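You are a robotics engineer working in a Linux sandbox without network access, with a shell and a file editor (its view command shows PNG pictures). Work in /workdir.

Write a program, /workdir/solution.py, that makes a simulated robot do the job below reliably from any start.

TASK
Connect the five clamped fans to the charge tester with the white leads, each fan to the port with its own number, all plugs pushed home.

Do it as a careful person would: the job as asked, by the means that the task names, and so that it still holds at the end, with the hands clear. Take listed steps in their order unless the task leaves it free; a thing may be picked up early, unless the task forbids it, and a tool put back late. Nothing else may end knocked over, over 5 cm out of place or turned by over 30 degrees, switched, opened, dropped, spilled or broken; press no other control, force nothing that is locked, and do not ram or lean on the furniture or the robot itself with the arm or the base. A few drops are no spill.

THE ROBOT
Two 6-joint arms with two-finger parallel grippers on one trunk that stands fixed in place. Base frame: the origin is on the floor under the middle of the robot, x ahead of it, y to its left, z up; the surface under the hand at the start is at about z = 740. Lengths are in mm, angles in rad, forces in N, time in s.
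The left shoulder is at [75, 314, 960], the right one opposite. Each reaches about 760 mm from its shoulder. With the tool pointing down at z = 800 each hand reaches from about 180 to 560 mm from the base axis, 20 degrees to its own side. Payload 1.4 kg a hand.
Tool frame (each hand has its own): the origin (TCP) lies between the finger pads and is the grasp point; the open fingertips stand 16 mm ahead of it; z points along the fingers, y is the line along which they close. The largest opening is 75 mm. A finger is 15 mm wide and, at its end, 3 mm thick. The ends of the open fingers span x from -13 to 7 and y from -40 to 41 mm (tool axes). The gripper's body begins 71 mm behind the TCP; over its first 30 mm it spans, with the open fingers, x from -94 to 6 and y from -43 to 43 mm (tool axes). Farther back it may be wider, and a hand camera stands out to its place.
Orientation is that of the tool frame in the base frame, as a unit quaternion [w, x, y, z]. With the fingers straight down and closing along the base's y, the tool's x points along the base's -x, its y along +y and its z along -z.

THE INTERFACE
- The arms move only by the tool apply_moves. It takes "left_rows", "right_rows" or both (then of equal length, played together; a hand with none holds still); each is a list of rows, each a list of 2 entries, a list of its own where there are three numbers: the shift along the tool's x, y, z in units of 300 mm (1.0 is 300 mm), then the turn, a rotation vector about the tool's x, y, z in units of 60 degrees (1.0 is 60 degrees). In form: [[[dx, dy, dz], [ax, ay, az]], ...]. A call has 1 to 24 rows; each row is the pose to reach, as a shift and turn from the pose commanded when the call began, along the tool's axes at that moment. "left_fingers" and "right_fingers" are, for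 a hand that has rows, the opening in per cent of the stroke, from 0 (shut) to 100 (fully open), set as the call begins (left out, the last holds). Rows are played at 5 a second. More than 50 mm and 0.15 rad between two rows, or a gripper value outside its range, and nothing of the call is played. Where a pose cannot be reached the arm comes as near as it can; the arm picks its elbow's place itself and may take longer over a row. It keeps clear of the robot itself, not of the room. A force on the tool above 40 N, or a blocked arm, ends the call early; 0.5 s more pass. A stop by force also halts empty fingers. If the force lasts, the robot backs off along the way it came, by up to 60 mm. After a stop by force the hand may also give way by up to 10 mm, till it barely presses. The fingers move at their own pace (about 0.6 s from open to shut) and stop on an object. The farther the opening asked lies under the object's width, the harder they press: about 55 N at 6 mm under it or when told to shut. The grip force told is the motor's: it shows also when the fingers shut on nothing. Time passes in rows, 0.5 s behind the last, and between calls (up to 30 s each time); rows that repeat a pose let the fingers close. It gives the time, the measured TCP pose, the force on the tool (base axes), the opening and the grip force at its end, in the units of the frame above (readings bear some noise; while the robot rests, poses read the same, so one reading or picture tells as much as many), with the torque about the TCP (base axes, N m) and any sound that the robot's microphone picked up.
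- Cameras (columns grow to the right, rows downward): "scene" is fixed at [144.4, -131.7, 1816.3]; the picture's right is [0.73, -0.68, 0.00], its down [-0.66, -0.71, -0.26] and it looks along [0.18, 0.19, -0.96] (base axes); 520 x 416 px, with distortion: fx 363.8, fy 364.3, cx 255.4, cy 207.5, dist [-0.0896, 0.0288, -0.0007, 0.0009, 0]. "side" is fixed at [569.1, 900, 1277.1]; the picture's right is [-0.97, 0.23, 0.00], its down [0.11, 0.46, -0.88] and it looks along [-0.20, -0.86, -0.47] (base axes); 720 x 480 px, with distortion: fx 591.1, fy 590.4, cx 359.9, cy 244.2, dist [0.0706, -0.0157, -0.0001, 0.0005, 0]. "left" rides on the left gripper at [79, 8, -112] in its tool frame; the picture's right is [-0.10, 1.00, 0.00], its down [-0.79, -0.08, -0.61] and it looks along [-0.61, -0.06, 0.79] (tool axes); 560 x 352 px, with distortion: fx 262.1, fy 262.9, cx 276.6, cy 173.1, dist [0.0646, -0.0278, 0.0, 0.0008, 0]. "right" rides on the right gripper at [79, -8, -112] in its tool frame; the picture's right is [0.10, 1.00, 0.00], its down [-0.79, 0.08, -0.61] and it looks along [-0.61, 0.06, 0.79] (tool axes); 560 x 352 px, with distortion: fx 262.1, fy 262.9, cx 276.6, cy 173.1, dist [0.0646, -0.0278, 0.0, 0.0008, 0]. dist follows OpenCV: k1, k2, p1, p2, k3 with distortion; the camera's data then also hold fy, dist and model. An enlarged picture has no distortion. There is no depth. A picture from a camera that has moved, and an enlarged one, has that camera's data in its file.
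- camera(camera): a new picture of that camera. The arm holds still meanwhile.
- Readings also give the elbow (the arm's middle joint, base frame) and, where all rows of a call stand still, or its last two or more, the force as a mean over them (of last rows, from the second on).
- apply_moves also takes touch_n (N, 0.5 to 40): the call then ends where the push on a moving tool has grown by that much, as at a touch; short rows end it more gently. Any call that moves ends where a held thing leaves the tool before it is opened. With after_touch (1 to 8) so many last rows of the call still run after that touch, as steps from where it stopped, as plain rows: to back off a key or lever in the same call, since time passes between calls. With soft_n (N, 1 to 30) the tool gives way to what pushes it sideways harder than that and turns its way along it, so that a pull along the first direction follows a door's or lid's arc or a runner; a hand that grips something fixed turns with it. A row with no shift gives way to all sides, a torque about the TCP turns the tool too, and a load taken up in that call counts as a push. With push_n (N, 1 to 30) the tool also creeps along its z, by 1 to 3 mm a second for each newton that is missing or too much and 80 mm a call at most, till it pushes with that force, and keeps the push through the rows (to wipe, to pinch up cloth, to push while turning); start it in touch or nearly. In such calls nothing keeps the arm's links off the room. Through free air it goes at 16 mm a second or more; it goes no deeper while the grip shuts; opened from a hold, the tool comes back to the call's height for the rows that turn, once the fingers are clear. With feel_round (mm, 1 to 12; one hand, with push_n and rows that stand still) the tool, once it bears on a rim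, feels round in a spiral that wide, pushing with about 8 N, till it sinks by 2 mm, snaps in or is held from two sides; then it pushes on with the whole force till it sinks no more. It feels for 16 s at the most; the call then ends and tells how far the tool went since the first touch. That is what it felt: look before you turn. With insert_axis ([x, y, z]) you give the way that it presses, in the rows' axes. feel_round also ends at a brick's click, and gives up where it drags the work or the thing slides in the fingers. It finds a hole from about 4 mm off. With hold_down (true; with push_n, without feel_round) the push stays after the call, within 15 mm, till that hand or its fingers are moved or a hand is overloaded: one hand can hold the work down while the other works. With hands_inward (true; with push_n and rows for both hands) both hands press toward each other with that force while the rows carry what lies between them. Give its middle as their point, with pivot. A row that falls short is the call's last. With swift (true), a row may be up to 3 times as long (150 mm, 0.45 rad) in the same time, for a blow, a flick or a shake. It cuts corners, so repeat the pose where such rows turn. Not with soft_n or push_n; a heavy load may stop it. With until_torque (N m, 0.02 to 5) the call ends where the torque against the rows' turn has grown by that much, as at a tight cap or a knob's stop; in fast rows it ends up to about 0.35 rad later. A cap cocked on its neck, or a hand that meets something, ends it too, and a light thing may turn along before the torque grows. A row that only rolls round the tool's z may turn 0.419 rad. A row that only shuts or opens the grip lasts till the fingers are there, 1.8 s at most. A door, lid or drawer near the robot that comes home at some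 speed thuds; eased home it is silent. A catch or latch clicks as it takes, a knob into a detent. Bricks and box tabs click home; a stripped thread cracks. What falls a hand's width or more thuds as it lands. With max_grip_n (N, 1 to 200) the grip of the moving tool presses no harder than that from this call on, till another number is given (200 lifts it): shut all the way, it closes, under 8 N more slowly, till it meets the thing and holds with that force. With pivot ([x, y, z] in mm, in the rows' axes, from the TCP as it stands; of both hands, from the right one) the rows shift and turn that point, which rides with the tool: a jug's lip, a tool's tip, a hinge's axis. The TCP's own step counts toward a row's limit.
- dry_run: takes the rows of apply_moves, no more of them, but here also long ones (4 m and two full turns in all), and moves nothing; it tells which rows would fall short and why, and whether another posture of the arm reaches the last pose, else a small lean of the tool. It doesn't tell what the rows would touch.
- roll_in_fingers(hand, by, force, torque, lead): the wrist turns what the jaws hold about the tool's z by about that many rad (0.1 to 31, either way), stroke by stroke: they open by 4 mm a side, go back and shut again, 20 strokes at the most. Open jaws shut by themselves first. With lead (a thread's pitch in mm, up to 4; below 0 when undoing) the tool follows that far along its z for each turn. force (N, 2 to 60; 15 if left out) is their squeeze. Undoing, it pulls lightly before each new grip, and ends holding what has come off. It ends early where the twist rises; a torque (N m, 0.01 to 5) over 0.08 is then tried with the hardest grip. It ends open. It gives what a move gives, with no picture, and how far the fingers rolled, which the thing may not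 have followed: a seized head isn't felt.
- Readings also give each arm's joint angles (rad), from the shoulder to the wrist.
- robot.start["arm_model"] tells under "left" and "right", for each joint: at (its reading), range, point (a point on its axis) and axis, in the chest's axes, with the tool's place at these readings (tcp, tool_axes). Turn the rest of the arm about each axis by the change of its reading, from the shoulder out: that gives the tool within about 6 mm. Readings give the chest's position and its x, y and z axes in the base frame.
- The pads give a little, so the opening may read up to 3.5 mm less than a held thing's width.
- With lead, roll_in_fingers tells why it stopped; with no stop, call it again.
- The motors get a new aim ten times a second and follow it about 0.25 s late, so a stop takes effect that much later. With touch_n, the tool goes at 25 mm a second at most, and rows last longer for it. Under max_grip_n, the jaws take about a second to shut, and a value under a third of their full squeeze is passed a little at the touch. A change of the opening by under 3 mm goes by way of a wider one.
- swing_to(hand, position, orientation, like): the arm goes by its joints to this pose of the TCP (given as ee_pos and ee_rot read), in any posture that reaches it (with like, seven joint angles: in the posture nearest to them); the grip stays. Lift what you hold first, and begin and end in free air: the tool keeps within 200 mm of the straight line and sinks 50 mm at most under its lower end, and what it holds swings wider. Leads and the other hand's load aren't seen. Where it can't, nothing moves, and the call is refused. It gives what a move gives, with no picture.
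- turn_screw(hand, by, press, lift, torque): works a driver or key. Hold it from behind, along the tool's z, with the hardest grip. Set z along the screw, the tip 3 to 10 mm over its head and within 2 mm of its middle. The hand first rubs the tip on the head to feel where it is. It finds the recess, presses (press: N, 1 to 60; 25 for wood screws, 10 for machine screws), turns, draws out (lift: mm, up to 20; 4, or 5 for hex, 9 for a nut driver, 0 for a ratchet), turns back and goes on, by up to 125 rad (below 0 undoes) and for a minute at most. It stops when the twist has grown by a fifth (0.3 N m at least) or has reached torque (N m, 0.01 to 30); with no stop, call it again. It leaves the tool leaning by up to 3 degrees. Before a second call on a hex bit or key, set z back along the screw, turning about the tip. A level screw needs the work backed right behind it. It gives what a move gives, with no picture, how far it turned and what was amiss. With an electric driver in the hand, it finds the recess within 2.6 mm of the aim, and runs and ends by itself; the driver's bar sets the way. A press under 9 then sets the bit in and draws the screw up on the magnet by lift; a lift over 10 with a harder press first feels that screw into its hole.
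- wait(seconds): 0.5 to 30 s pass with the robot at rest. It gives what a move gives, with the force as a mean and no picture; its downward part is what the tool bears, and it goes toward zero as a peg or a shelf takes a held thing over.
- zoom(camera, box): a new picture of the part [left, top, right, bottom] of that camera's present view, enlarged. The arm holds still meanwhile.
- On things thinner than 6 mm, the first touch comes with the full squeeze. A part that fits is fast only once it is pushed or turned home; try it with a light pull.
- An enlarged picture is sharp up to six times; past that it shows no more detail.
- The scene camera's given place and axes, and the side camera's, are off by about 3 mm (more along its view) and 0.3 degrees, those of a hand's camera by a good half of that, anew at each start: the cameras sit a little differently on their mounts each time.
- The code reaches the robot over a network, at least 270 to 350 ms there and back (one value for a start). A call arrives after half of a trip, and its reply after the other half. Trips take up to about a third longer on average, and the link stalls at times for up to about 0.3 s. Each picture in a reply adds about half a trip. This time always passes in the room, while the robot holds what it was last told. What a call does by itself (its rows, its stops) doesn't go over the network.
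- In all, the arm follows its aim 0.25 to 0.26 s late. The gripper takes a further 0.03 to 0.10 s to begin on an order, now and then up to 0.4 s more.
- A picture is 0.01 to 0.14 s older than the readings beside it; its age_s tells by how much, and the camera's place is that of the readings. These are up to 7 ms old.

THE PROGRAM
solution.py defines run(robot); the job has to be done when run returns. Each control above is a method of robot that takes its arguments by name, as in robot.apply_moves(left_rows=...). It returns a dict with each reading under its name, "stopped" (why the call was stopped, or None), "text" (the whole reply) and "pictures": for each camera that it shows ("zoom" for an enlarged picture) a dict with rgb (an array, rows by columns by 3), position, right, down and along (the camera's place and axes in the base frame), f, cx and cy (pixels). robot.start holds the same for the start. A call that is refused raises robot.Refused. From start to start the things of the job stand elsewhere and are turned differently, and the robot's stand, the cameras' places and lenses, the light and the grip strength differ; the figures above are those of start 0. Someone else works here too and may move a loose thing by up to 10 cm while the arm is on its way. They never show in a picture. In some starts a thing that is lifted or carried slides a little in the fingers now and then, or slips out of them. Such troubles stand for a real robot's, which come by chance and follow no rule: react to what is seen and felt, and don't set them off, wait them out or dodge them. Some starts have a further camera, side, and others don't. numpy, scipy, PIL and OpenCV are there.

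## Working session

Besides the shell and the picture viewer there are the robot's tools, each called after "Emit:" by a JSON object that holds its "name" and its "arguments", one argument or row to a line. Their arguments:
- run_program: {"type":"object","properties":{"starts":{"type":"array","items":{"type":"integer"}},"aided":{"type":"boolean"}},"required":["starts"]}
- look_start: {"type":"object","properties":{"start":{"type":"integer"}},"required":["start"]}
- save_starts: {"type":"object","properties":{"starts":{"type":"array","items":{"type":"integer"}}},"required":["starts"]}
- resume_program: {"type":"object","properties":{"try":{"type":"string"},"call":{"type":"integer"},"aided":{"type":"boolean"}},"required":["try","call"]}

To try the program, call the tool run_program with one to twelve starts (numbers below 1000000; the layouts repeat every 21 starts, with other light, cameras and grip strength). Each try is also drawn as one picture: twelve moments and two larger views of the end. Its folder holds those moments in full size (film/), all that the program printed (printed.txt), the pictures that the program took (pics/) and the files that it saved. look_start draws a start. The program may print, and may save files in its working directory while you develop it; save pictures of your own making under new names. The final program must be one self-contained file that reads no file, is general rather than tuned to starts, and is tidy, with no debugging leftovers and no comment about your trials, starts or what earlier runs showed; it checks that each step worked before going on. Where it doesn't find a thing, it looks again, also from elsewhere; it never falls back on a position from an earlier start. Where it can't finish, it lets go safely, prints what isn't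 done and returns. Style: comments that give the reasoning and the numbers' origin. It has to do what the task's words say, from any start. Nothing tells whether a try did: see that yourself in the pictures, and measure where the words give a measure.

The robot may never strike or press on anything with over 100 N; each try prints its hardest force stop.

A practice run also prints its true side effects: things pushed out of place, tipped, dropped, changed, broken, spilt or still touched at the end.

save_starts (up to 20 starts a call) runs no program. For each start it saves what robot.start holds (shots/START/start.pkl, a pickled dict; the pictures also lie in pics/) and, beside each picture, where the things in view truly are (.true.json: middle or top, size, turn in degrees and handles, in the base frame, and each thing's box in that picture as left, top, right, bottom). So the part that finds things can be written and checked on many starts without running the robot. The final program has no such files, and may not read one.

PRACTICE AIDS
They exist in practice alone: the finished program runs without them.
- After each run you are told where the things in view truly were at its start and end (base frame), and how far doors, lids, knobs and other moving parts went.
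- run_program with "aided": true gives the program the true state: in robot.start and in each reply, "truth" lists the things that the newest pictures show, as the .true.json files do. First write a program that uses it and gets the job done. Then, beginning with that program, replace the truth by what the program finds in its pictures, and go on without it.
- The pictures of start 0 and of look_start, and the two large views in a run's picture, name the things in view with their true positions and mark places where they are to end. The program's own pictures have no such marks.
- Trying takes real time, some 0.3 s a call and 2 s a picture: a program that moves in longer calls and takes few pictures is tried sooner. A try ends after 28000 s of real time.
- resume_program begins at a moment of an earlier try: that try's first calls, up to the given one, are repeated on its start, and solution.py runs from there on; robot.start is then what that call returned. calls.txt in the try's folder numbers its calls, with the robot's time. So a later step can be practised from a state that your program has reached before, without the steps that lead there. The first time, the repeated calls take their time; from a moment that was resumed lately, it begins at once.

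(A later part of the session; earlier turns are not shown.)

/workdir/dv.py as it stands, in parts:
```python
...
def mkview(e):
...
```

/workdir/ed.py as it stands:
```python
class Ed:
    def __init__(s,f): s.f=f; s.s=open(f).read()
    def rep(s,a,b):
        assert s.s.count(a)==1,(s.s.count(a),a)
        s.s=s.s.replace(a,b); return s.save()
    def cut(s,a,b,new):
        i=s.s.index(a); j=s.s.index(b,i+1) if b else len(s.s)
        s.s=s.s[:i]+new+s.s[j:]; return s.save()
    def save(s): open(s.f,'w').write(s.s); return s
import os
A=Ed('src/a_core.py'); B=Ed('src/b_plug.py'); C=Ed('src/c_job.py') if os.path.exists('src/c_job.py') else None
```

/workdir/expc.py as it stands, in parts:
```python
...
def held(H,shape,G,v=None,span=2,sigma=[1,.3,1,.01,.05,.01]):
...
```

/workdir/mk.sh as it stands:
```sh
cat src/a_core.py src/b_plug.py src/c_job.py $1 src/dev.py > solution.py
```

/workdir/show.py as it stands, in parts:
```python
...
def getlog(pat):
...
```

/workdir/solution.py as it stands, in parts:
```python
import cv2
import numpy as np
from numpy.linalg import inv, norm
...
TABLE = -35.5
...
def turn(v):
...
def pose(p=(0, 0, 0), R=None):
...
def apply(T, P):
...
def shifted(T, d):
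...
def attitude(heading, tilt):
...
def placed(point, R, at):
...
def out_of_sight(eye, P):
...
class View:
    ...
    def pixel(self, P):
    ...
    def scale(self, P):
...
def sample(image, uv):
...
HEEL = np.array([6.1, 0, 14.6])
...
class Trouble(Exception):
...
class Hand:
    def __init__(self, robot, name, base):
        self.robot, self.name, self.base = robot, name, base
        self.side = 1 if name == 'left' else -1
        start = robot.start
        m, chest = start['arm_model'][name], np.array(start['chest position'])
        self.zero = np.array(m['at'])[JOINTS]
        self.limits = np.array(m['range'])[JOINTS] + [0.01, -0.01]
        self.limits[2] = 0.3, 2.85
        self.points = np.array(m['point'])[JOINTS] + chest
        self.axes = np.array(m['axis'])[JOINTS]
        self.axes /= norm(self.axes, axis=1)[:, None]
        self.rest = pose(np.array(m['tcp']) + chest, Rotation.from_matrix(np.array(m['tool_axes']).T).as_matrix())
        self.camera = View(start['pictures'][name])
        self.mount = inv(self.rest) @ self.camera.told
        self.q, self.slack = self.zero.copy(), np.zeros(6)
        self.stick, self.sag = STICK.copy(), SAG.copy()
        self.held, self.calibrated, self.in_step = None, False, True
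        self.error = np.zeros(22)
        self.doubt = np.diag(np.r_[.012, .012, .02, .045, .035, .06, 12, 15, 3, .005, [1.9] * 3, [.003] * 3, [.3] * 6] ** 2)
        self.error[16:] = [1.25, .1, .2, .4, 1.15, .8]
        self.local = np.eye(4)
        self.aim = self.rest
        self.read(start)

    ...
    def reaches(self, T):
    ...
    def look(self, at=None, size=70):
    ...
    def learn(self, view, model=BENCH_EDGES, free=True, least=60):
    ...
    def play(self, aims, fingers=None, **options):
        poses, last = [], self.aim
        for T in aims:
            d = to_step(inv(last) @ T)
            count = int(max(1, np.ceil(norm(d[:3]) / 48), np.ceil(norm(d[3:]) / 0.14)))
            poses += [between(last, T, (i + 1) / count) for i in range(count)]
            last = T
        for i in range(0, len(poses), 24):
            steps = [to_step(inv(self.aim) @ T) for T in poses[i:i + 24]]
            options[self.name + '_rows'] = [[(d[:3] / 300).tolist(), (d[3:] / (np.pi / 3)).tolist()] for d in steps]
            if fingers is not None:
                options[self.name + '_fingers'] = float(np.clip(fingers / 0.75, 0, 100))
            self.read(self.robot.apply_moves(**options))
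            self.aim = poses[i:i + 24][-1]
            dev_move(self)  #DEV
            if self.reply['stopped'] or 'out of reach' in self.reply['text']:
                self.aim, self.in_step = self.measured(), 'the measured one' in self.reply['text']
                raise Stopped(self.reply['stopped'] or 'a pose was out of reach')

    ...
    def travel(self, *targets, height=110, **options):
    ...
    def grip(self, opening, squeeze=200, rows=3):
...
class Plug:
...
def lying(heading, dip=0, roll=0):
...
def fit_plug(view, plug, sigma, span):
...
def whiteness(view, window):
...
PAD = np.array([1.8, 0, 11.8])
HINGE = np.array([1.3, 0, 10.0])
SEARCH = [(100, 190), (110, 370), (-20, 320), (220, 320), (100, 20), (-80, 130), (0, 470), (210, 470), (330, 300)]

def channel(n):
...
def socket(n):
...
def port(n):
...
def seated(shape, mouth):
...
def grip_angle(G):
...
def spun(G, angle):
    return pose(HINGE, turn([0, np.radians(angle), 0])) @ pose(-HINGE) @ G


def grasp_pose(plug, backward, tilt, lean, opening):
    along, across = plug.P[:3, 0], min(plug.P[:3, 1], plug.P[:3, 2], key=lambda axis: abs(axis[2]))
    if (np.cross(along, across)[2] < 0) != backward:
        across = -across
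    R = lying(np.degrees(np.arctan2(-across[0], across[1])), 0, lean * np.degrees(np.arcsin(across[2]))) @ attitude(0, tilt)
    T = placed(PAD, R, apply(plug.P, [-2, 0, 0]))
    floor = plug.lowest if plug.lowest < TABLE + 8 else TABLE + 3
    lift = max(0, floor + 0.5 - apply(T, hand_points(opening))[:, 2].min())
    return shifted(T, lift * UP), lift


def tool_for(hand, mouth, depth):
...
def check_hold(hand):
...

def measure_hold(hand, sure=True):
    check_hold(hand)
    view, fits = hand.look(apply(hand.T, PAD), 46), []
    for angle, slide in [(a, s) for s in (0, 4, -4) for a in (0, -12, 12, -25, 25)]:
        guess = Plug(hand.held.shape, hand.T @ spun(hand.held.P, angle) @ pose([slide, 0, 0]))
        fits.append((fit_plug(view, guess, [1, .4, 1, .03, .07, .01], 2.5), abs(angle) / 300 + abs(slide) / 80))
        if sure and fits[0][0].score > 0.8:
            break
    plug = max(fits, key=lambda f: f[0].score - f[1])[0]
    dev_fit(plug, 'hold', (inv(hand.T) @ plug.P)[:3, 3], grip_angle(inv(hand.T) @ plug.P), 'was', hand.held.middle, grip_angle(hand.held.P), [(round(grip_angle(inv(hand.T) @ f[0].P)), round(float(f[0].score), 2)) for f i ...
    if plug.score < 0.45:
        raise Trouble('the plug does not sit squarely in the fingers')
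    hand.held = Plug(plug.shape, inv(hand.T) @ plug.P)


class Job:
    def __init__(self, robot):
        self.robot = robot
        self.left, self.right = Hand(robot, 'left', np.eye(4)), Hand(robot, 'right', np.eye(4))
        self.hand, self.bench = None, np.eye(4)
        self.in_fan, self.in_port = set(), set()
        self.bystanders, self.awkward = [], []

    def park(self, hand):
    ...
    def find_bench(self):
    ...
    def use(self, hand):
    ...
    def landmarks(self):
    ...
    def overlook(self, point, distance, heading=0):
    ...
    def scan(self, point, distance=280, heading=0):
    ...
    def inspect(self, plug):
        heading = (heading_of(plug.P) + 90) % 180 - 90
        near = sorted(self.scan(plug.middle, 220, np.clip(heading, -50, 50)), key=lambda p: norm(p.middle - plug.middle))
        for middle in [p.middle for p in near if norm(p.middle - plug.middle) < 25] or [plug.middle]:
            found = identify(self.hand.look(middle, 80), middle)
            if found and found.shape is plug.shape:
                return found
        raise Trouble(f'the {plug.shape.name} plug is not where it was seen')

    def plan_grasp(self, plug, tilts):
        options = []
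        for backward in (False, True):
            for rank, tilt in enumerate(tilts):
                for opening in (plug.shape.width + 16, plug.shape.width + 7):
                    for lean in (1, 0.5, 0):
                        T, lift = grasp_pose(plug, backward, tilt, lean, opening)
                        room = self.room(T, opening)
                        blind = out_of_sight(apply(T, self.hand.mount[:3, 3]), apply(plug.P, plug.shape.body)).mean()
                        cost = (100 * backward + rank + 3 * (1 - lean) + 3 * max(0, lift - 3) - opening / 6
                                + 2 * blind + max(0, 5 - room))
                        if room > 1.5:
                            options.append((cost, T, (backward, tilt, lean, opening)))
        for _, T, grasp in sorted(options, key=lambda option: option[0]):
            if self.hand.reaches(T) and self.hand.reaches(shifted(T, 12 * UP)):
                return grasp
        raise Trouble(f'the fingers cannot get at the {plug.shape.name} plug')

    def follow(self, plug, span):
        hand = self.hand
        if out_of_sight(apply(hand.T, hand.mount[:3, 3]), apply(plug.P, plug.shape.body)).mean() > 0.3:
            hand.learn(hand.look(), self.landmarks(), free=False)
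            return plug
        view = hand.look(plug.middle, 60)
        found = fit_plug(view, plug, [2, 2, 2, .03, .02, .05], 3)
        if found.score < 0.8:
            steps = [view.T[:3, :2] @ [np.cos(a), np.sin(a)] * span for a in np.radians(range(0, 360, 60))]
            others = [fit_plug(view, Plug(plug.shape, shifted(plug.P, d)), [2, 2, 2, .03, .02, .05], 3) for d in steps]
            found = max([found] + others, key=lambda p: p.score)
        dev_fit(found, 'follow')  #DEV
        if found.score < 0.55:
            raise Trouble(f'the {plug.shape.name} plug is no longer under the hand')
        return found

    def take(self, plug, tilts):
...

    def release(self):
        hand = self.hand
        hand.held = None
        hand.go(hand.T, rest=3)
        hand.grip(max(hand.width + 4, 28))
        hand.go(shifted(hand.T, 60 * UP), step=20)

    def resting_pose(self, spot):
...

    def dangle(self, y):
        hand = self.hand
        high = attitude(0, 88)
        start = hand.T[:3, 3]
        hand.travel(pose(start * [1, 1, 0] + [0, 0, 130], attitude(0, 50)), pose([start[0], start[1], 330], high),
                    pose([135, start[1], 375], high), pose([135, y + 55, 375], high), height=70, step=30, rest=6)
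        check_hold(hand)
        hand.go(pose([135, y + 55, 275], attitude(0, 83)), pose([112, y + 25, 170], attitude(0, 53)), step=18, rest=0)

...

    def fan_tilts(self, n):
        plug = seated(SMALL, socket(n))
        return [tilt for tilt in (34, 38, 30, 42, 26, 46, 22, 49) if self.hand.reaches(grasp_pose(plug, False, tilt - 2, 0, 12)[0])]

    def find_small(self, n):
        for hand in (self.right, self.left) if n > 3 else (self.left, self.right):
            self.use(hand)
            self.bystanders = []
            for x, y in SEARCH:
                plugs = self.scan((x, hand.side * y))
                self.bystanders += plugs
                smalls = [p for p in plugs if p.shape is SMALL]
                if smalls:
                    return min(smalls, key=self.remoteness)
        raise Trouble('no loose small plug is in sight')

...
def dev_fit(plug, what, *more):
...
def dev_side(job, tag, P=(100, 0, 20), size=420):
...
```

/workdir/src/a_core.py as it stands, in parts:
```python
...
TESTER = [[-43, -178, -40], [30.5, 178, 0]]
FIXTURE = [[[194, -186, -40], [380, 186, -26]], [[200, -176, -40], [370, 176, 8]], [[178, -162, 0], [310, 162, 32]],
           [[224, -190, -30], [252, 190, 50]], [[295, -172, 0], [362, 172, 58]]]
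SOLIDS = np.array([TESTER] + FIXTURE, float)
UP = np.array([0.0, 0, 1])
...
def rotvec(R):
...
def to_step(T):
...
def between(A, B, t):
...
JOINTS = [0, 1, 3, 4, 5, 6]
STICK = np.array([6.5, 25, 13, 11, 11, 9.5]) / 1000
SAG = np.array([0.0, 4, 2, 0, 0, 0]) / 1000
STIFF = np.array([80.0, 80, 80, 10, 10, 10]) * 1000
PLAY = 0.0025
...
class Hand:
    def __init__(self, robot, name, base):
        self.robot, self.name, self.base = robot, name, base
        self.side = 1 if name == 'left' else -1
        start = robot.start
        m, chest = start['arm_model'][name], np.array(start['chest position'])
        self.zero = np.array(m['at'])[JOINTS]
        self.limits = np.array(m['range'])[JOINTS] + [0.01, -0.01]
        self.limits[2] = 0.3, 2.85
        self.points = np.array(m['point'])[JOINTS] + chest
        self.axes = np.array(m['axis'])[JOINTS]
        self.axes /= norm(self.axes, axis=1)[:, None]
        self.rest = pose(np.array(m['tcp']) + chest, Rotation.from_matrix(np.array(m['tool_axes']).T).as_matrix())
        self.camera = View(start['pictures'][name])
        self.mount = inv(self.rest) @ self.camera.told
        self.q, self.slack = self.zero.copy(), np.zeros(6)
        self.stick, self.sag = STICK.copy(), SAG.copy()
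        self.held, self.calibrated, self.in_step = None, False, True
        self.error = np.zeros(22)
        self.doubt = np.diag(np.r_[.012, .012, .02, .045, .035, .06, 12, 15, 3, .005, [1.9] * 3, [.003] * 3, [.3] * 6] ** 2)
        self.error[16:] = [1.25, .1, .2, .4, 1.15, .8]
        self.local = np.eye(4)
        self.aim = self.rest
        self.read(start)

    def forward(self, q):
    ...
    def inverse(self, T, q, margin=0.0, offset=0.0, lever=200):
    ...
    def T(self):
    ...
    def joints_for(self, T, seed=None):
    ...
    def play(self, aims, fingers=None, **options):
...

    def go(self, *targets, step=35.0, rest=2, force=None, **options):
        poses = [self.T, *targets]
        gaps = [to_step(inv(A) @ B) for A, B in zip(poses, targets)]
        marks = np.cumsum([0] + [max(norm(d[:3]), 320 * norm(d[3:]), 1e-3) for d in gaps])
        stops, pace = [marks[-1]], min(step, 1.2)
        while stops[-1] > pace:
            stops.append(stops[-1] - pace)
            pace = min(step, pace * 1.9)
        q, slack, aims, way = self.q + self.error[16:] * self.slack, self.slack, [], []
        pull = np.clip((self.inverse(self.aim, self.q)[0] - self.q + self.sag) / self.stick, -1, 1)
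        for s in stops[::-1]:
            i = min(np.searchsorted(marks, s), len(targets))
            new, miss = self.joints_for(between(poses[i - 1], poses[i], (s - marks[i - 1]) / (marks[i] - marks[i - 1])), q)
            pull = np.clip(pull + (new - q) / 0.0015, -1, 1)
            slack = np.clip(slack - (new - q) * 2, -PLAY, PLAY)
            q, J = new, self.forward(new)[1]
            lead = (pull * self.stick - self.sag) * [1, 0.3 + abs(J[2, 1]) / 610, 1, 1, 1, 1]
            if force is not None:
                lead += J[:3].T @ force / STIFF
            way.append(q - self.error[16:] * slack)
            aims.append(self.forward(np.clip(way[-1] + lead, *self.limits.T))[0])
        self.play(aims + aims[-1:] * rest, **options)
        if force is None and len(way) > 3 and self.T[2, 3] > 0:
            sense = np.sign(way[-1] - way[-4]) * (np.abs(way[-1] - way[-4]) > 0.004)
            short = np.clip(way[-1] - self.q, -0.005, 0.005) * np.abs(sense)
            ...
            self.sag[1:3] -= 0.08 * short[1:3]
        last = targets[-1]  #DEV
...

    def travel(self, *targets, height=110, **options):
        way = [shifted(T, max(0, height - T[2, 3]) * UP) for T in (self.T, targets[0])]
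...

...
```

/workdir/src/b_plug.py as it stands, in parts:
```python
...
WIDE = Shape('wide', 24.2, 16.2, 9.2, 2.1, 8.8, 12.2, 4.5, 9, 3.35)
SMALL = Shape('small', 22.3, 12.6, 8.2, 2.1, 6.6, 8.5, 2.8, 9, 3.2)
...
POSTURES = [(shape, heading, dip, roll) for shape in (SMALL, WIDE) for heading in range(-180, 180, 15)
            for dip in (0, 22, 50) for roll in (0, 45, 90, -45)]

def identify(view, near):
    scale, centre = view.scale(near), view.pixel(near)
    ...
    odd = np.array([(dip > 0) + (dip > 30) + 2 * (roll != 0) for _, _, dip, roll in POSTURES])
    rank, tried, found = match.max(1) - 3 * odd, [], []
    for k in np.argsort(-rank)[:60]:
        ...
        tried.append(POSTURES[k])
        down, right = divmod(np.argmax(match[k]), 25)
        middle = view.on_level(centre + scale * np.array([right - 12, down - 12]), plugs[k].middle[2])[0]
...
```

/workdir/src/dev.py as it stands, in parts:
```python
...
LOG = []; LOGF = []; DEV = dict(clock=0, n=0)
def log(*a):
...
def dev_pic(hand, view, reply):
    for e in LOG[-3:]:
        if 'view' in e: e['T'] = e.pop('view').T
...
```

```bash
cd /workdir && cp -r src src_017 && cat > e1.py <<'E'
from ed import *
A.rep("SOLIDS = np.array([TESTER] + FIXTURE, float)","CORD = [[30, -168, -40], [56, -161, -15]]\nSOLIDS = np.array([TESTER, CORD] + FIXTURE, float)")
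A.rep("STICK = np.array([6.5, 25, 13, 11, 11, 9.5]) / 1000","STICK = np.array([6.5, 24, 11, 10.5, 10.5, 9.5]) / 1000")
A.rep("        self.stick, self.sag = STICK.copy(), SAG.copy()\n","        self.sag = SAG.copy()\n")
A.cut("    def go(self","    def travel",'''    def go(self, *targets, step=35.0, rest=2, way=UP, push=(0,), **options):
        poses = [self.T, *targets]
        gaps = [to_step(inv(A) @ B) for A, B in zip(poses, targets)]
        marks = np.cumsum([0] + [max(norm(d[:3]), 320 * norm(d[3:]), 1e-3) for d in gaps])
        stops, pace = [marks[-1]], min(step, 1.2)
        while stops[-1] > pace:
            stops.append(max(stops[-1] - pace, marks[marks < stops[-1]][-1]))
            pace = min(step, pace * 1.9)
        q, slack, path, aims = self.q + self.error[16:] * self.slack, self.slack, [], []
        pull = np.clip((self.inverse(self.aim, self.q)[0] - self.q + self.sag) / STICK, -1, 1)
        for s in stops[::-1]:
            i = min(np.searchsorted(marks, s), len(targets))
            new, miss = self.joints_for(between(poses[i - 1], poses[i], (s - marks[i - 1]) / (marks[i] - marks[i - 1])), q)
            pull = np.clip(pull + (new - q) / 0.0015, -1, 1)
            slack = np.clip(slack - (new - q) * 2, -PLAY, PLAY)
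            q, J = new, self.forward(new)[1]
            lead = (pull * STICK - self.sag) * [1, 0.3 + abs(J[2, 1]) / 610, 1, 1, 1, 1]
            bend = J[:3].T @ way / STIFF
            path.append(q - self.error[16:] * slack)
            aims.append(path[-1] + lead + push[0] * bend)
        aims += [path[-1] + lead + force * bend for force in [*push[1:]] + [push[-1]] * rest]
        self.play([self.forward(np.clip(aim, *self.limits.T))[0] for aim in aims], **options)
        if not any(push) and len(path) > 3 and self.T[2, 3] > 0:
            moving = np.abs(path[-1] - path[-4]) > 0.004
            self.sag[1:3] -= 0.08 * (np.clip(path[-1] - self.q, -0.005, 0.005) * moving)[1:3]
            LOG.append(dict(kind='go', h=self.name, d=path[-1] - path[-4], short=path[-1] - self.q, sag=self.sag.copy(), lever=J[2, 1], step=step, rest=rest))  #DEV
        last = targets[-1]  #DEV
        log('go', self.name[0], last[:3, 3], 'err', self.T[:3, 3] - last[:3, 3], np.degrees(rotvec(self.T[:3, :3] @ last[:3, :3].T)), 'F', self.force, 'w', self.width, 'miss %.0f' % miss if miss > 1 else '')  #DEV
        return J[:3] @ (path[-1] - self.q)

''')
B.rep("def identify(view, near):","def identify(view, near, shapes=(SMALL, WIDE)):")
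B.cut("    rank, tried, found = match.max(1)","        down, right = divmod",'''    rank = (match.max(1) - 3 * odd) * [posture[0] in shapes for posture in POSTURES]
    tried, found = [], []
    for k in np.argsort(-rank)[:80]:
        shape, heading, dip, roll = POSTURES[k]
        if rank[k] < max(60, 0.75 * rank.max()) or len(tried) == 12:
            break
        if any((s, d, r) == (shape, dip, roll) and abs((h - heading + 180) % 360 - 180) <= 30 for s, h, d, r in tried):
            continue
        tried.append(POSTURES[k])
''')
E
python3 e1.py; sed -i 's/for e in LOG\[-3:\]:/for e in LOG[-30:]:/' src/dev.py; cat t1.py | head -30
cat > t4.py <<'E'
from dv import *
import time
for r,ns in (('017_start0',[(19,56,-179),(44,96,-95),(112,92,-96),(119,102,53),(138,102,124),(120,101,53),(122,101,53),(47,96,-98),(45,97,-96),(115,90,-99)]),):
    L,D=getlog(r)
    for n,x,y in ns:
        v=mkview(L[n]); t=time.time(); identify(v,np.array([x,y,-28.])); print(n,'%.1fs'%(time.time()-t),*['%.2f %s'%f for f in v.found[:3]])
E
python3 t4.py
```

```text
from dv import *
import time
ims=[]
for run in ('016_start0','016_start1','016_start3'):
    L,D=getlog(run); B=D['B']
    for n,e in L.items():
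        if e['tag'] not in('survey','landed'): continue
        v=mkview(e); err=D[e['h']][1]
        tr=[(t['name'][0],apply(B,t['centre'])+err[6:9],t.get('yaw',0)+90) for t in e['truth'] or [] if 'plug' in t['name']]
        t0=time.time(); sp=thick_spots(v) if v.f[0]<300 else [v.on_level([280,175],TABLE+5)[0]]; out=[]; nf=0
        for p in sp:
            t=min(tr,key=lambda t:norm(t[1]-p),default=None); pl=identify(v,p); false=t is None or norm(t[1]-p)>25; nf+=false
            bad=(pl is not None) if false else (pl is None or pl.shape.name[0]!=t[0] or abs(heading_of(pl.P)-t[2])>8)
            if not false: out.append('X' if bad else 'ok')
            if bad and v.found: ims.append(drawfit(v,v.found[0][1].fitted,150,40,'%s:%d %s %.2f'%(run[-1],n,'F' if false else t[0],v.found[0][0])))
        print(run[-1],n,'%.1fs'%(time.time()-t0),'false spots',nf,*out)
print(len(ims)); mont(ims[::max(1,len(ims)//24)][:27],'v/a.png',9)
19 0.5s 0.93 wide(55.6 -179.2 -30.6|h-26 p1 r0|1.00) 0.91 wide(55.5 -179.1 -29.1|h-25 p-16 r4|0.99) 0.88 wide(55.3 -179.0 -27.9|h-26 p5 r-43|0.99)
44 0.5s 0.92 wide(96.3 -95.0 -24.1|h-59 p-1 r-36|0.97) 0.90 wide(96.4 -95.1 -26.2|h-59 p0 r-6|0.90) 0.88 wide(96.1 -95.1 -23.3|h-58 p-19 r-2|0.91)
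112 0.5s 0.97 wide(92.3 -96.0 -25.1|h-67 p-1 r-30|1.00) 0.75 wide(92.2 -95.9 -25.1|h113 p1 r30|0.90) 0.73 wide(94.2 -98.6 -29.3|h-68 p2 r-1|0.75)
119 0.5s 0.97 wide(100.4 53.4 -25.4|h15 p-20 r-0|1.00) 0.85 wide(101.7 53.8 -26.5|h15 p-3 r-0|0.85) 0.75 wide(101.7 53.7 -26.0|h15 p-2 r42|0.80)
138 0.5s 0.97 wide(100.5 124.0 -25.9|h16 p-20 r0|1.00) 0.88 wide(101.4 124.3 -27.0|h16 p-3 r-0|0.88) 0.80 wide(101.4 124.3 -26.4|h16 p-3 r-44|0.83)
120 0.4s 0.98 wide(100.1 53.2 -26.7|h16 p-19 r0|1.00) 0.52 wide(87.8 49.7 -17.8|h16 p-51 r0|0.61) 0.32 small(103.5 53.8 -27.5|h32 p-21 r5|0.41)
122 0.4s 0.89 wide(100.4 52.8 -26.4|h16 p-19 r0|0.91) 0.51 small(106.3 54.3 -27.6|h30 p-25 r6|0.53) 0.33 small(97.1 53.0 -25.4|h39 p-24 r-81|0.56)
47 0.4s 0.62 wide(95.5 -100.5 -27.2|h-63 p-17 r-3|0.66) 0.50 wide(100.3 -105.3 -32.0|h123 p8 r1|0.55) 0.32 small(93.1 -97.1 -25.8|h-78 p-23 r83|0.43)
45 0.4s 0.97 wide(98.2 -97.0 -26.0|h-59 p-1 r-30|1.00) 0.86 wide(98.2 -97.1 -26.0|h121 p1 r30|0.96) 0.57 wide(98.1 -97.1 -27.0|h120 p-0 r5|0.60)
115 0.5s 0.23 wide(97.8 -79.7 -23.8|h2 p-20 r43|0.44) 0.23 wide(92.7 -87.5 -26.1|h32 p-1 r51|0.42) 0.17 wide(92.6 -98.4 -31.1|h24 p-3 r0|0.32)
```

```bash
cd /workdir && cat > e2.py <<'E'
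from ed import *
C.rep("HINGE = np.array([1.3, 0, 10.0])\n","HINGE = np.array([-2.0, 0, 3.5])\nCORNER = np.array([-10.0, 0, 2.5])\n")
C.rep("    return pose(HINGE, turn([0, np.radians(angle), 0])) @ pose(-HINGE) @ G","    return G @ pose(CORNER, turn([0, np.radians(angle), 0])) @ pose(-CORNER)")
C.rep("    T = placed(PAD, R, apply(plug.P, [-2, 0, 0]))\n",'''    T = placed(PAD, R, apply(plug.P, [-2, 0, 0]))
    level = T[2, 3]
    if plug.shape is WIDE and not backward:
        T = placed(HINGE, R, apply(plug.P, CORNER * [1, 0, 0]) + CORNER[2] * np.cross(along, across))
''')
C.rep("    return shifted(T, lift * UP), lift\n","    return shifted(T, lift * UP), T[2, 3] + lift - level\n")
C.cut("def measure_hold","class Job",'''def measure_hold(hand, sure=True):
    check_hold(hand)
    view, fits = hand.look(apply(hand.T, hand.held.middle), 48), []
    slips = [(0, across) for across in (0, -3, 3, -6, 6)] + [(along, 0) for along in (-4, 4, -8, 8)]
    for (along, across), angle in itertools.product(slips, (0, -8, 8, -17, 17, -28, 28)):
        guess = shifted(hand.T @ spun(hand.held.P, angle) @ pose([along, 0, 0]), across * view.T[:3, 1])
        plug = fit_plug(view, Plug(hand.held.shape, guess), [1, .4, 1, .03, .07, .01], 2.5)
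        change = to_step(inv(hand.T @ hand.held.P) @ plug.P)
        fits.append((plug.score - norm(change[:3]) / 100 - abs(change[4]) / 5, plug))
        if sure and fits[0][1].score > 0.85:
            break
    plug = max(fits, key=lambda fit: fit[0])[1]
    dev_fit(plug, 'hold', (inv(hand.T) @ plug.P)[:3, 3], grip_angle(inv(hand.T) @ plug.P), 'was', hand.held.middle, grip_angle(hand.held.P), 'corner', apply(inv(hand.T) @ plug.P, CORNER))  #DEV
    if plug.score < 0.55:
        raise Trouble('the plug does not sit squarely in the fingers')
    hand.held = Plug(plug.shape, inv(hand.T) @ plug.P)


''')
A.rep("import cv2\n","import itertools\n\nimport cv2\n")
C.rep("        self.bystanders, self.awkward = [], []\n","        self.bystanders, self.awkward, self.strangers = [], [], []\n        self.landing, self.vacant, self.overhead = {}, None, None\n")
C.cut("        for middle in [p.middle for p in near","    def release",'''        for middle in [p.middle for p in near if norm(p.middle - plug.middle) < 25] or [plug.middle]:
            self.overhead = self.hand.look(middle, 80)
            found = identify(self.overhead, middle)
            if found and found.shape is plug.shape:
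                return found
        raise Trouble(f'the {plug.shape.name} plug is not where it was seen')

    def plan_grasp(self, plug, tilts):
        view, options = self.overhead, []
        white = whiteness(view, 25 * view.scale(plug.middle))
        cv2.fillConvexPoly(white, cv2.convexHull(np.int32(view.pixel(apply(plug.P, plug.shape.body * 1.4)))), 0)
        for backward, tilt, gap, lean in itertools.product((False, True), tilts, (16, 11, 7), (1, 0.5, 0)):
            opening = plug.shape.width + gap
            T, lift = grasp_pose(plug, backward, tilt, lean, opening)
            room = self.room(T, opening)
            blind = out_of_sight(apply(T, self.hand.mount[:3, 3]), apply(plug.P, plug.shape.body)).mean()
            track = [[x, y, HEEL[2]] for x in (0, HEEL[0]) for y in np.linspace(-opening / 2 - 4, opening / 2 + 4, 30)]
            clutter = sample(white, view.pixel(apply(T, track))[None]).max()
            cost = (100 * backward + tilts.index(tilt) + 3 * (1 - lean) + 3 * max(0, lift - 3) - opening / 6
                    + 2 * blind + max(0, 5 - room) + 2.5 * clutter)
            if room > 1:
                options.append((cost, T, (backward, tilt, lean, opening)))
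        for _, T, grasp in sorted(options, key=lambda option: option[0]):
            if self.hand.reaches(T) and self.hand.reaches(shifted(T, 12 * UP)):
                return grasp
        raise Trouble(f'the fingers cannot get at the {plug.shape.name} plug')

    def follow(self, plug, span):
        hand = self.hand
        if out_of_sight(apply(hand.T, hand.mount[:3, 3]), apply(plug.P, plug.shape.body)).mean() > 0.3:
            hand.learn(hand.look(), self.landmarks(), free=False)
            return plug
        view, sigma = hand.look(plug.middle, 60), [2, 2, 2, .05, .03, .05]
        found = fit_plug(view, plug, sigma, 3)
        if found.score < 0.85:
            guesses = [shifted(plug.P, view.T[:3, :2] @ [np.cos(a), np.sin(a)] * span) for a in np.radians(range(0, 360, 60))]
            guesses += [plug.P @ pose(R=lying(0, dip, roll)) for dip, roll in ((-15, 0), (15, 0), (0, -30), (0, 30))]
            found = max([found] + [fit_plug(view, Plug(plug.shape, P), sigma, 3) for P in guesses],
                        key=lambda fit: fit.score - norm(to_step(inv(plug.P) @ fit.P)[3:]) / 5)
        if found.score < 0.65:
            found = identify(view, plug.middle, [plug.shape]) or found
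        dev_fit(found, 'follow')  #DEV
        return found if found.score > 0.55 else None

    def take(self, plug, tilts):
        hand, shape, bias = self.hand, plug.shape, np.zeros(3)
        for height, clear in ((30, 50), (11, TABLE)):
            grasp = self.plan_grasp(plug, tilts)
            log('take', plug, grasp)  #DEV
            hand.travel(shifted(grasp_pose(plug, *grasp)[0], height * UP), height=clear, step=height, fingers=grasp[3])
            plug = self.follow(plug, 4)
            if not plug:
                raise Trouble(f'the {shape.name} plug is no longer under the hand')
        for attempt in range(5):
            T = shifted(grasp_pose(plug, *grasp)[0], -bias)
            hand.go(shifted(T, 7 * UP), T, step=6)
            plug = self.follow(plug, 3) or plug
            miss = apply(hand.T, PAD) - apply(grasp_pose(plug, *grasp)[0], PAD)
            log('miss', miss @ plug.P[:3, 0], miss)  #DEV
            if abs(miss @ plug.P[:3, 0]) < 1.8 + 0.4 * attempt and abs(miss[2]) < 1.4 + 0.6 * attempt and norm(miss) < 6:
                break
            bias = np.clip(bias + 0.5 * miss, -4, 4)
        else:
            raise Trouble(f'the fingers do not get down beside the {shape.name} plug')
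        G = inv(hand.T) @ plug.P
        hand.grip(0)
        log('gripped', hand.width)  #DEV
        on_edge = hand.width < shape.thick + 0.4
        if not -2.6 < hand.width - (shape.thick if on_edge else shape.width) < 0.4:
            raise Trouble(f'the fingers stopped at {hand.width:.1f} mm, which is not a {shape.name} plug')
        hand.held = Plug(shape, pose(G[:3, 3] * [1, 0, 1], lying(0, grip_angle(G) - 180, 90 * on_edge)))
        return not grasp[0] and not on_edge

''')
C.cut("    def dangle","    def fan_tilts",'''    def hoist(self):
        hand, start = self.hand, self.hand.T[:3, 3] * [1, 1, 0]
        hand.go(shifted(hand.T, 30 * UP), pose(start + 130 * UP, attitude(0, 50)), step=20, rest=0)
        for height, tilt in ((200, 63), (260, 75), (320, 86), (375, 88)):
            lag = hand.go(pose(start + height * UP, attitude(0, tilt)), step=30)
            check_hold(hand)
            if lag[2] > 15:
                log('SNAG', height, lag)  #DEV
                hand.go(pose(start + 130 * UP, attitude(0, 50)), step=20)
                return False
        return True

    def lay(self, x, y):
        hand, high = self.hand, attitude(0, 88)
        hand.go(pose([x, hand.T[1, 3], 375], high), pose([x, y + 55, 375], high), step=30, rest=6)
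        check_hold(hand)
        hand.go(pose([x, y + 55, 275], attitude(0, 83)), pose([x - 23, y + 25, 170], attitude(0, 53)), step=18, rest=0)

    def put_down(self, x, y):
        self.hand.travel(self.resting_pose((x, y)), height=60, step=18, max_grip_n=200)
        self.release()

    def push_home(self, mouth, sight):
        hand, bias = self.hand, np.zeros(3)
        way = mouth[:3, 0]
        for lean in (0, 2, 4, 6, 8):
            aim = mouth @ pose(R=lying(0, -lean))
            if all(hand.reaches(tool_for(hand, aim, depth)) for depth in (-3, hand.held.shape.nose)):
                break
        else:
            raise Trouble('the arm cannot line the plug up')

        def tip():
            return apply(inv(mouth) @ hand.T @ hand.held.P, hand.held.shape.tip)

        for attempt in range(4):
            hand.go(*[shifted(tool_for(hand, aim, depth), -bias) for depth in (-10, -2.5)], step=4)
            hand.learn(hand.look(mouth[:3, 3], sight), self.landmarks(), free=False, least=20)
            miss = tip() * [0, 1, 1]
            log('lined up', tip(), lean)  #DEV
            if norm(miss) < 1.8 + 0.3 * attempt:
                break
            bias += 0.4 * mouth[:3, :3] @ miss
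        hand.go(shifted(tool_for(hand, aim, 1.5), -bias), step=2, way=way, push=[1])
        shoves = [[*range(9, peak, 2), *[peak] * 5, *range(peak, 4, -3)] for peak in (13, 16, 19, 22)]
        for push in [[3], [4, 6], [7, 9]] + shoves:
            hand.go(tool_for(hand, aim, max(tip()[0] + 2, 5)), step=2, way=way, push=push)
            log('push', max(push), tip())  #DEV
            if 'snap' in hand.heard:
                return True
            check_hold(hand)
            if norm(tip()[1:]) > 5 or tip()[0] > hand.held.shape.nose + 5 or max(push) >= 9 and tip()[0] < 2.2:
                break
        hand.go(hand.T, rest=3)
        hand.go(shifted(hand.T, -16 * way), step=4)
        return False

''')
A.rep("        for i in range(0, len(poses), 24):\n","        self.heard = ''\n        for i in range(0, len(poses), 24):\n")
A.rep("            self.aim = poses[i:i + 24][-1]\n","            self.aim = poses[i:i + 24][-1]\n            self.heard += self.reply['text']\n")
A.rep("        self.aim = self.rest\n","        self.aim, self.heard = self.rest, ''\n")
C.cut("    def find_small",None,'''    def find_loose(self, n):
        wides = []
        for hand in (self.right, self.left) if n > 3 else (self.left, self.right):
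            self.use(hand)
            self.bystanders = []
            for x, y in SEARCH:
                self.bystanders += self.scan((x, hand.side * y))
                smalls = [p for p in self.bystanders if p.shape is SMALL and self.failures(p) < 2]
                if smalls:
                    return min(smalls, key=self.remoteness)
            if self.bystanders:
                plug = min(self.bystanders, key=lambda p: self.failures(p) + 1.5 * (p.shape is WIDE))
                wides.append((self.failures(plug), hand, plug))
                if self.failures(plug) < 4:
                    break
        if not wides:
            raise Trouble('no loose lead is in sight')
        _, hand, plug = min(wides, key=lambda option: option[0])
        self.use(hand)
        return plug

    def failures(self, plug):
        return sum(norm(plug.middle - middle) < 20 for middle in self.awkward)

    def remoteness(self, plug):
        y = self.hand.side * plug.middle[1]
        return y + min(0, -60 * self.hand.side * plug.P[1, 0]) if y > -60 else 800

    def fan_end(self, n):
        plug = self.find_loose(n)
        hand, y, tilts = self.hand, channel(n), self.fan_tilts(n)
        self.awkward.append(plug.middle)
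        plug = self.inspect(plug)
        square = self.take(plug, tilts + [tilt for tilt in (34, 26, 18, 10, 2, 42, -6) if tilt not in tilts])
        square = square and plug.shape is SMALL and bool(tilts) and min(tilts) - 5 < grip_angle(hand.held.P) < 53
        if abs(plug.middle[1]) > 230:
            self.vacant = np.clip(plug.middle[0], 80, 200), plug.middle[1]
        partner = apply(plug.P, [0, 42, 0])
        if square and n == 5 and any(norm(p[:2] - [45, -165]) < 65 and p[1] > -185 for p in (plug.middle, partner)):
            self.landing[n] = partner
            self.bystanders = [p for p in self.bystanders if norm(p.middle - partner) > 20]
            hand.go(shifted(hand.T, [5, 0, 45]), step=12)
        else:
            self.landing[n] = np.array([100, y + 47, TABLE])
            if self.hoist():
                self.lay(135, y)
        self.enter_fan(n) if square else self.put_down(135, y)

    def enter_fan(self, n):
        hand, mouth = self.hand, shifted(socket(n), -0.7 * UP)
        hand.go(shifted(tool_for(hand, mouth, -25), [0, 10, 40]), shifted(tool_for(hand, mouth, -25), 20 * UP), step=18)
        hand.learn(hand.look(), self.landmarks(), least=30)
        for _ in range(4):
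            hand.go(tool_for(hand, mouth, -60), step=12)
            measure_hold(hand)
            hand.go(tool_for(hand, mouth, -14), step=12)
            if self.push_home(mouth, 110):
                self.in_fan.add(n)
                return self.release()
        raise Trouble(f'the small plug does not go into fan {n}')

    def lay_again(self, n):
        self.use(self.right if n > 3 else self.left)
        hand, plug = self.hand, seated(SMALL, socket(n))
        T = grasp_pose(plug, False, self.fan_tilts(n)[0], 0, 26)[0]
        hand.travel(shifted(T, [-15, 0, 30]), fingers=26)
        hand.learn(hand.look(), self.landmarks(), least=20)
        hand.go(shifted(T, 12 * UP), T, step=8)
        hand.grip(0)
        hand.held = Plug(SMALL, inv(T) @ plug.P)
        log('regripped', hand.width)  #DEV
        for pull in range(1, 16):
            hand.go(shifted(T, [-12, 0, 0]), step=4, way=-plug.P[:3, 0], push=[pull])
            log('pull', pull, hand.T[:3, 3] - T[:3, 3])  #DEV
            if hand.T[0, 3] < T[0, 3] - 11:
                break
        else:
            return self.release()
        check_hold(hand)
        self.in_fan.remove(n)
        hand.go(shifted(T, [-60, 0, 10]), step=12)
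        self.landing[n] = np.array([100, channel(n) + 47, TABLE])
        if self.hoist():
            self.lay(135, channel(n))
        self.enter_fan(n)

    def find_wide(self, n):
        def doubt(plug):
            alike = [other for other in self.bystanders if plug.P[:3, 0] @ other.P[:3, 0] > 0.97]
            unmoved = any(norm(plug.middle - other.middle) < 12 for other in alike)
            paired = any(other.shape is SMALL and norm(plug.middle - apply(other.P, [0, 42, 0])) < 15 for other in plugs)
            return norm(plug.middle - self.landing[n]) + 150 * unmoved + 100 * paired

        for offset, distance in (([0, 0, 0], 260), ([-50, 40, 0], 280), ([40, -60, 0], 280)):
            plugs = self.scan(self.landing[n] + offset, distance)
            wides = sorted((p for p in plugs if p.shape is WIDE and doubt(p) < 160), key=doubt)
            if wides:
                return wides[0], doubt(wides[0]) < 30 and all(doubt(p) > 70 for p in wides[1:])
        return None, False

    def tethered(self, n):
        hand = self.hand
        hand.travel(pose([-50, channel(n) + 35, 90], attitude(0, 20)), height=60)
        for height in range(110, 330, 15):
            if norm(hand.go(pose([-50, channel(n) + 35, height], attitude(0, height / 5)), step=8)) > 8:
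                log('taut', height, apply(hand.T @ hand.held.P, WIDE.end))  #DEV
                return True
        return False

    def stand_up(self, n, goal):
        hand, G = self.hand, self.hand.held.P
        wall = pose([-5, TESTER[0][1], 0], lying(90)) if n == 5 else pose([TESTER[0][0], min(channel(n) + 35, 155), 0])
        first, way = grip_angle(G), wall[:3, 0]

        def against_wall(angle):
            tilt = np.interp(angle, [45, 92], [-10, 4])
            depth = np.interp(angle - tilt, [35, 55, 80], [-8, -10, -7])
            return wall @ placed(apply(spun(G, angle - first), WIDE.tip), attitude(0, tilt), [-2, 0, depth])

        hand.travel(shifted(against_wall(first), -8 * way), height=55)
        hand.learn(hand.look(), self.landmarks())
        hand.go(shifted(against_wall(first), -way), step=4, rest=0)
        hand.grip(0, 1, 5)
        angle, push = first, 1.4
        for _ in range(12):
            T = against_wall(min(angle + 15, goal + 2))
            hand.go(T, step=3, way=way, push=[push])
            check_hold(hand)
            while angle < 120 and apply(inv(wall) @ hand.T @ spun(G, angle - first), WIDE.tip)[0] > -1:
                angle += 1
            log('pivot', push, angle, apply(inv(wall) @ hand.T @ spun(G, angle - first), WIDE.tip))  #DEV
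            if angle > goal - 3:
                break
            push = np.clip(push + 0.12 * (T[:3, 3] - hand.T[:3, 3]) @ way, 0.5, 5.5)
        hand.grip(0)
        hand.held = Plug(WIDE, spun(G, angle - first))
        hand.go(shifted(hand.T, -10 * way), wall @ placed(PAD, attitude(0, 0), [-42, 0, 28]), step=12)
        measure_hold(hand, sure=False)

    def port_end(self, n):
        self.use(self.right if n > 3 else self.left)
        hand, y = self.hand, channel(n)
        plug, certain = self.find_wide(n)
        if not plug:
            return self.lay_again(n)
        square = self.take(self.inspect(plug), [28, 22, 34, 16, 10, 2, 42, -6])
        hand.go(shifted(hand.T, 30 * UP), step=12)
        check_hold(hand)
        certain = certain and n != 3  #DEV
        if not certain and not self.tethered(n):
            self.hoist()
            self.lay(*self.vacant or (150, hand.side * 300))
            return self.put_down(*self.vacant or (150, hand.side * 300))
        self.landing[n] = np.array([100, y + 47, TABLE])
        if not square:
            return self.put_down(100, y + 47)
        if hand.T[0, 3] < 70:
            hand.go(shifted(hand.T, 25 * UP), step=12)
        measure_hold(hand)
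        upright = next((tilt for tilt in range(-20, 20, 2) if hand.reaches(pose([0, y, 40], attitude(0, tilt)))), 20)
        for _ in range(6):
            if grip_angle(hand.held.P) < max(70, 86 + upright):
                self.stand_up(n, max(84, 93 + upright))
                continue
            hand.travel(tool_for(hand, port(n), -14), height=55)
            hand.learn(hand.look(), self.landmarks())
            if self.push_home(port(n), 90):
                self.in_port.add(n)
                return self.release()
            hand.travel(placed(PAD, attitude(0, 0), [25, y + 35, 55]), height=55)
            measure_hold(hand, sure=False)
        raise Trouble(f'the wide plug does not go into port {n}')

    def recover(self, n):
        hand = self.hand
        for _ in range(3):
            try:
                if hand.held and hand.width > 5:
                    hand.go(hand.T, rest=3)
                    return self.put_down(130, channel(n)) if hand.held.shape is SMALL else self.put_down(100, channel(n) + 47)
                return self.release()
            except (Trouble, self.robot.Refused) as why:
                log('recover', why)  #DEV
                hand.held = None

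    def connect(self, n):
        misses = 0
        for _ in range(12):
            try:
                step = self.fan_end if n not in self.in_fan else self.port_end if misses < 3 else self.lay_again
                if n == 2 and step == self.port_end and DEV.setdefault('again', _) == _: step = self.lay_again  #DEV
                misses = misses + 1 if step == self.port_end else 0
                log('===', step.__name__, n)  #DEV
                if DEV['clock'] > 1500: return  #DEV
                step(n)
            except (Trouble, self.robot.Refused) as why:
                log('TROUBLE', why)  #DEV
                dev_side(self, 'trouble')  #DEV
                self.recover(n)
            if n in self.in_port:
                DEV['tag'] = 'done'  #DEV
                self.overlook(np.array([40, channel(n), 0]), 300)  #DEV
                DEV['tag'] = None  #DEV
                return


def run(robot):
    job = Job(robot)
    job.find_bench()
    for n in (5, 4, 3, 2, 1):
        job.connect(n)
    job.park(job.hand)
    print('fans', sorted(job.in_fan), 'ports', sorted(job.in_port))
    dev_side(job, 'end')  #DEV
''')
E
python3 e2.py && sh mk.sh && python3 -c "import solution" && python3 -m pyflakes solution.py 2>&1 | head -3
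```

```text
python3.13: No module named pyflakes
```

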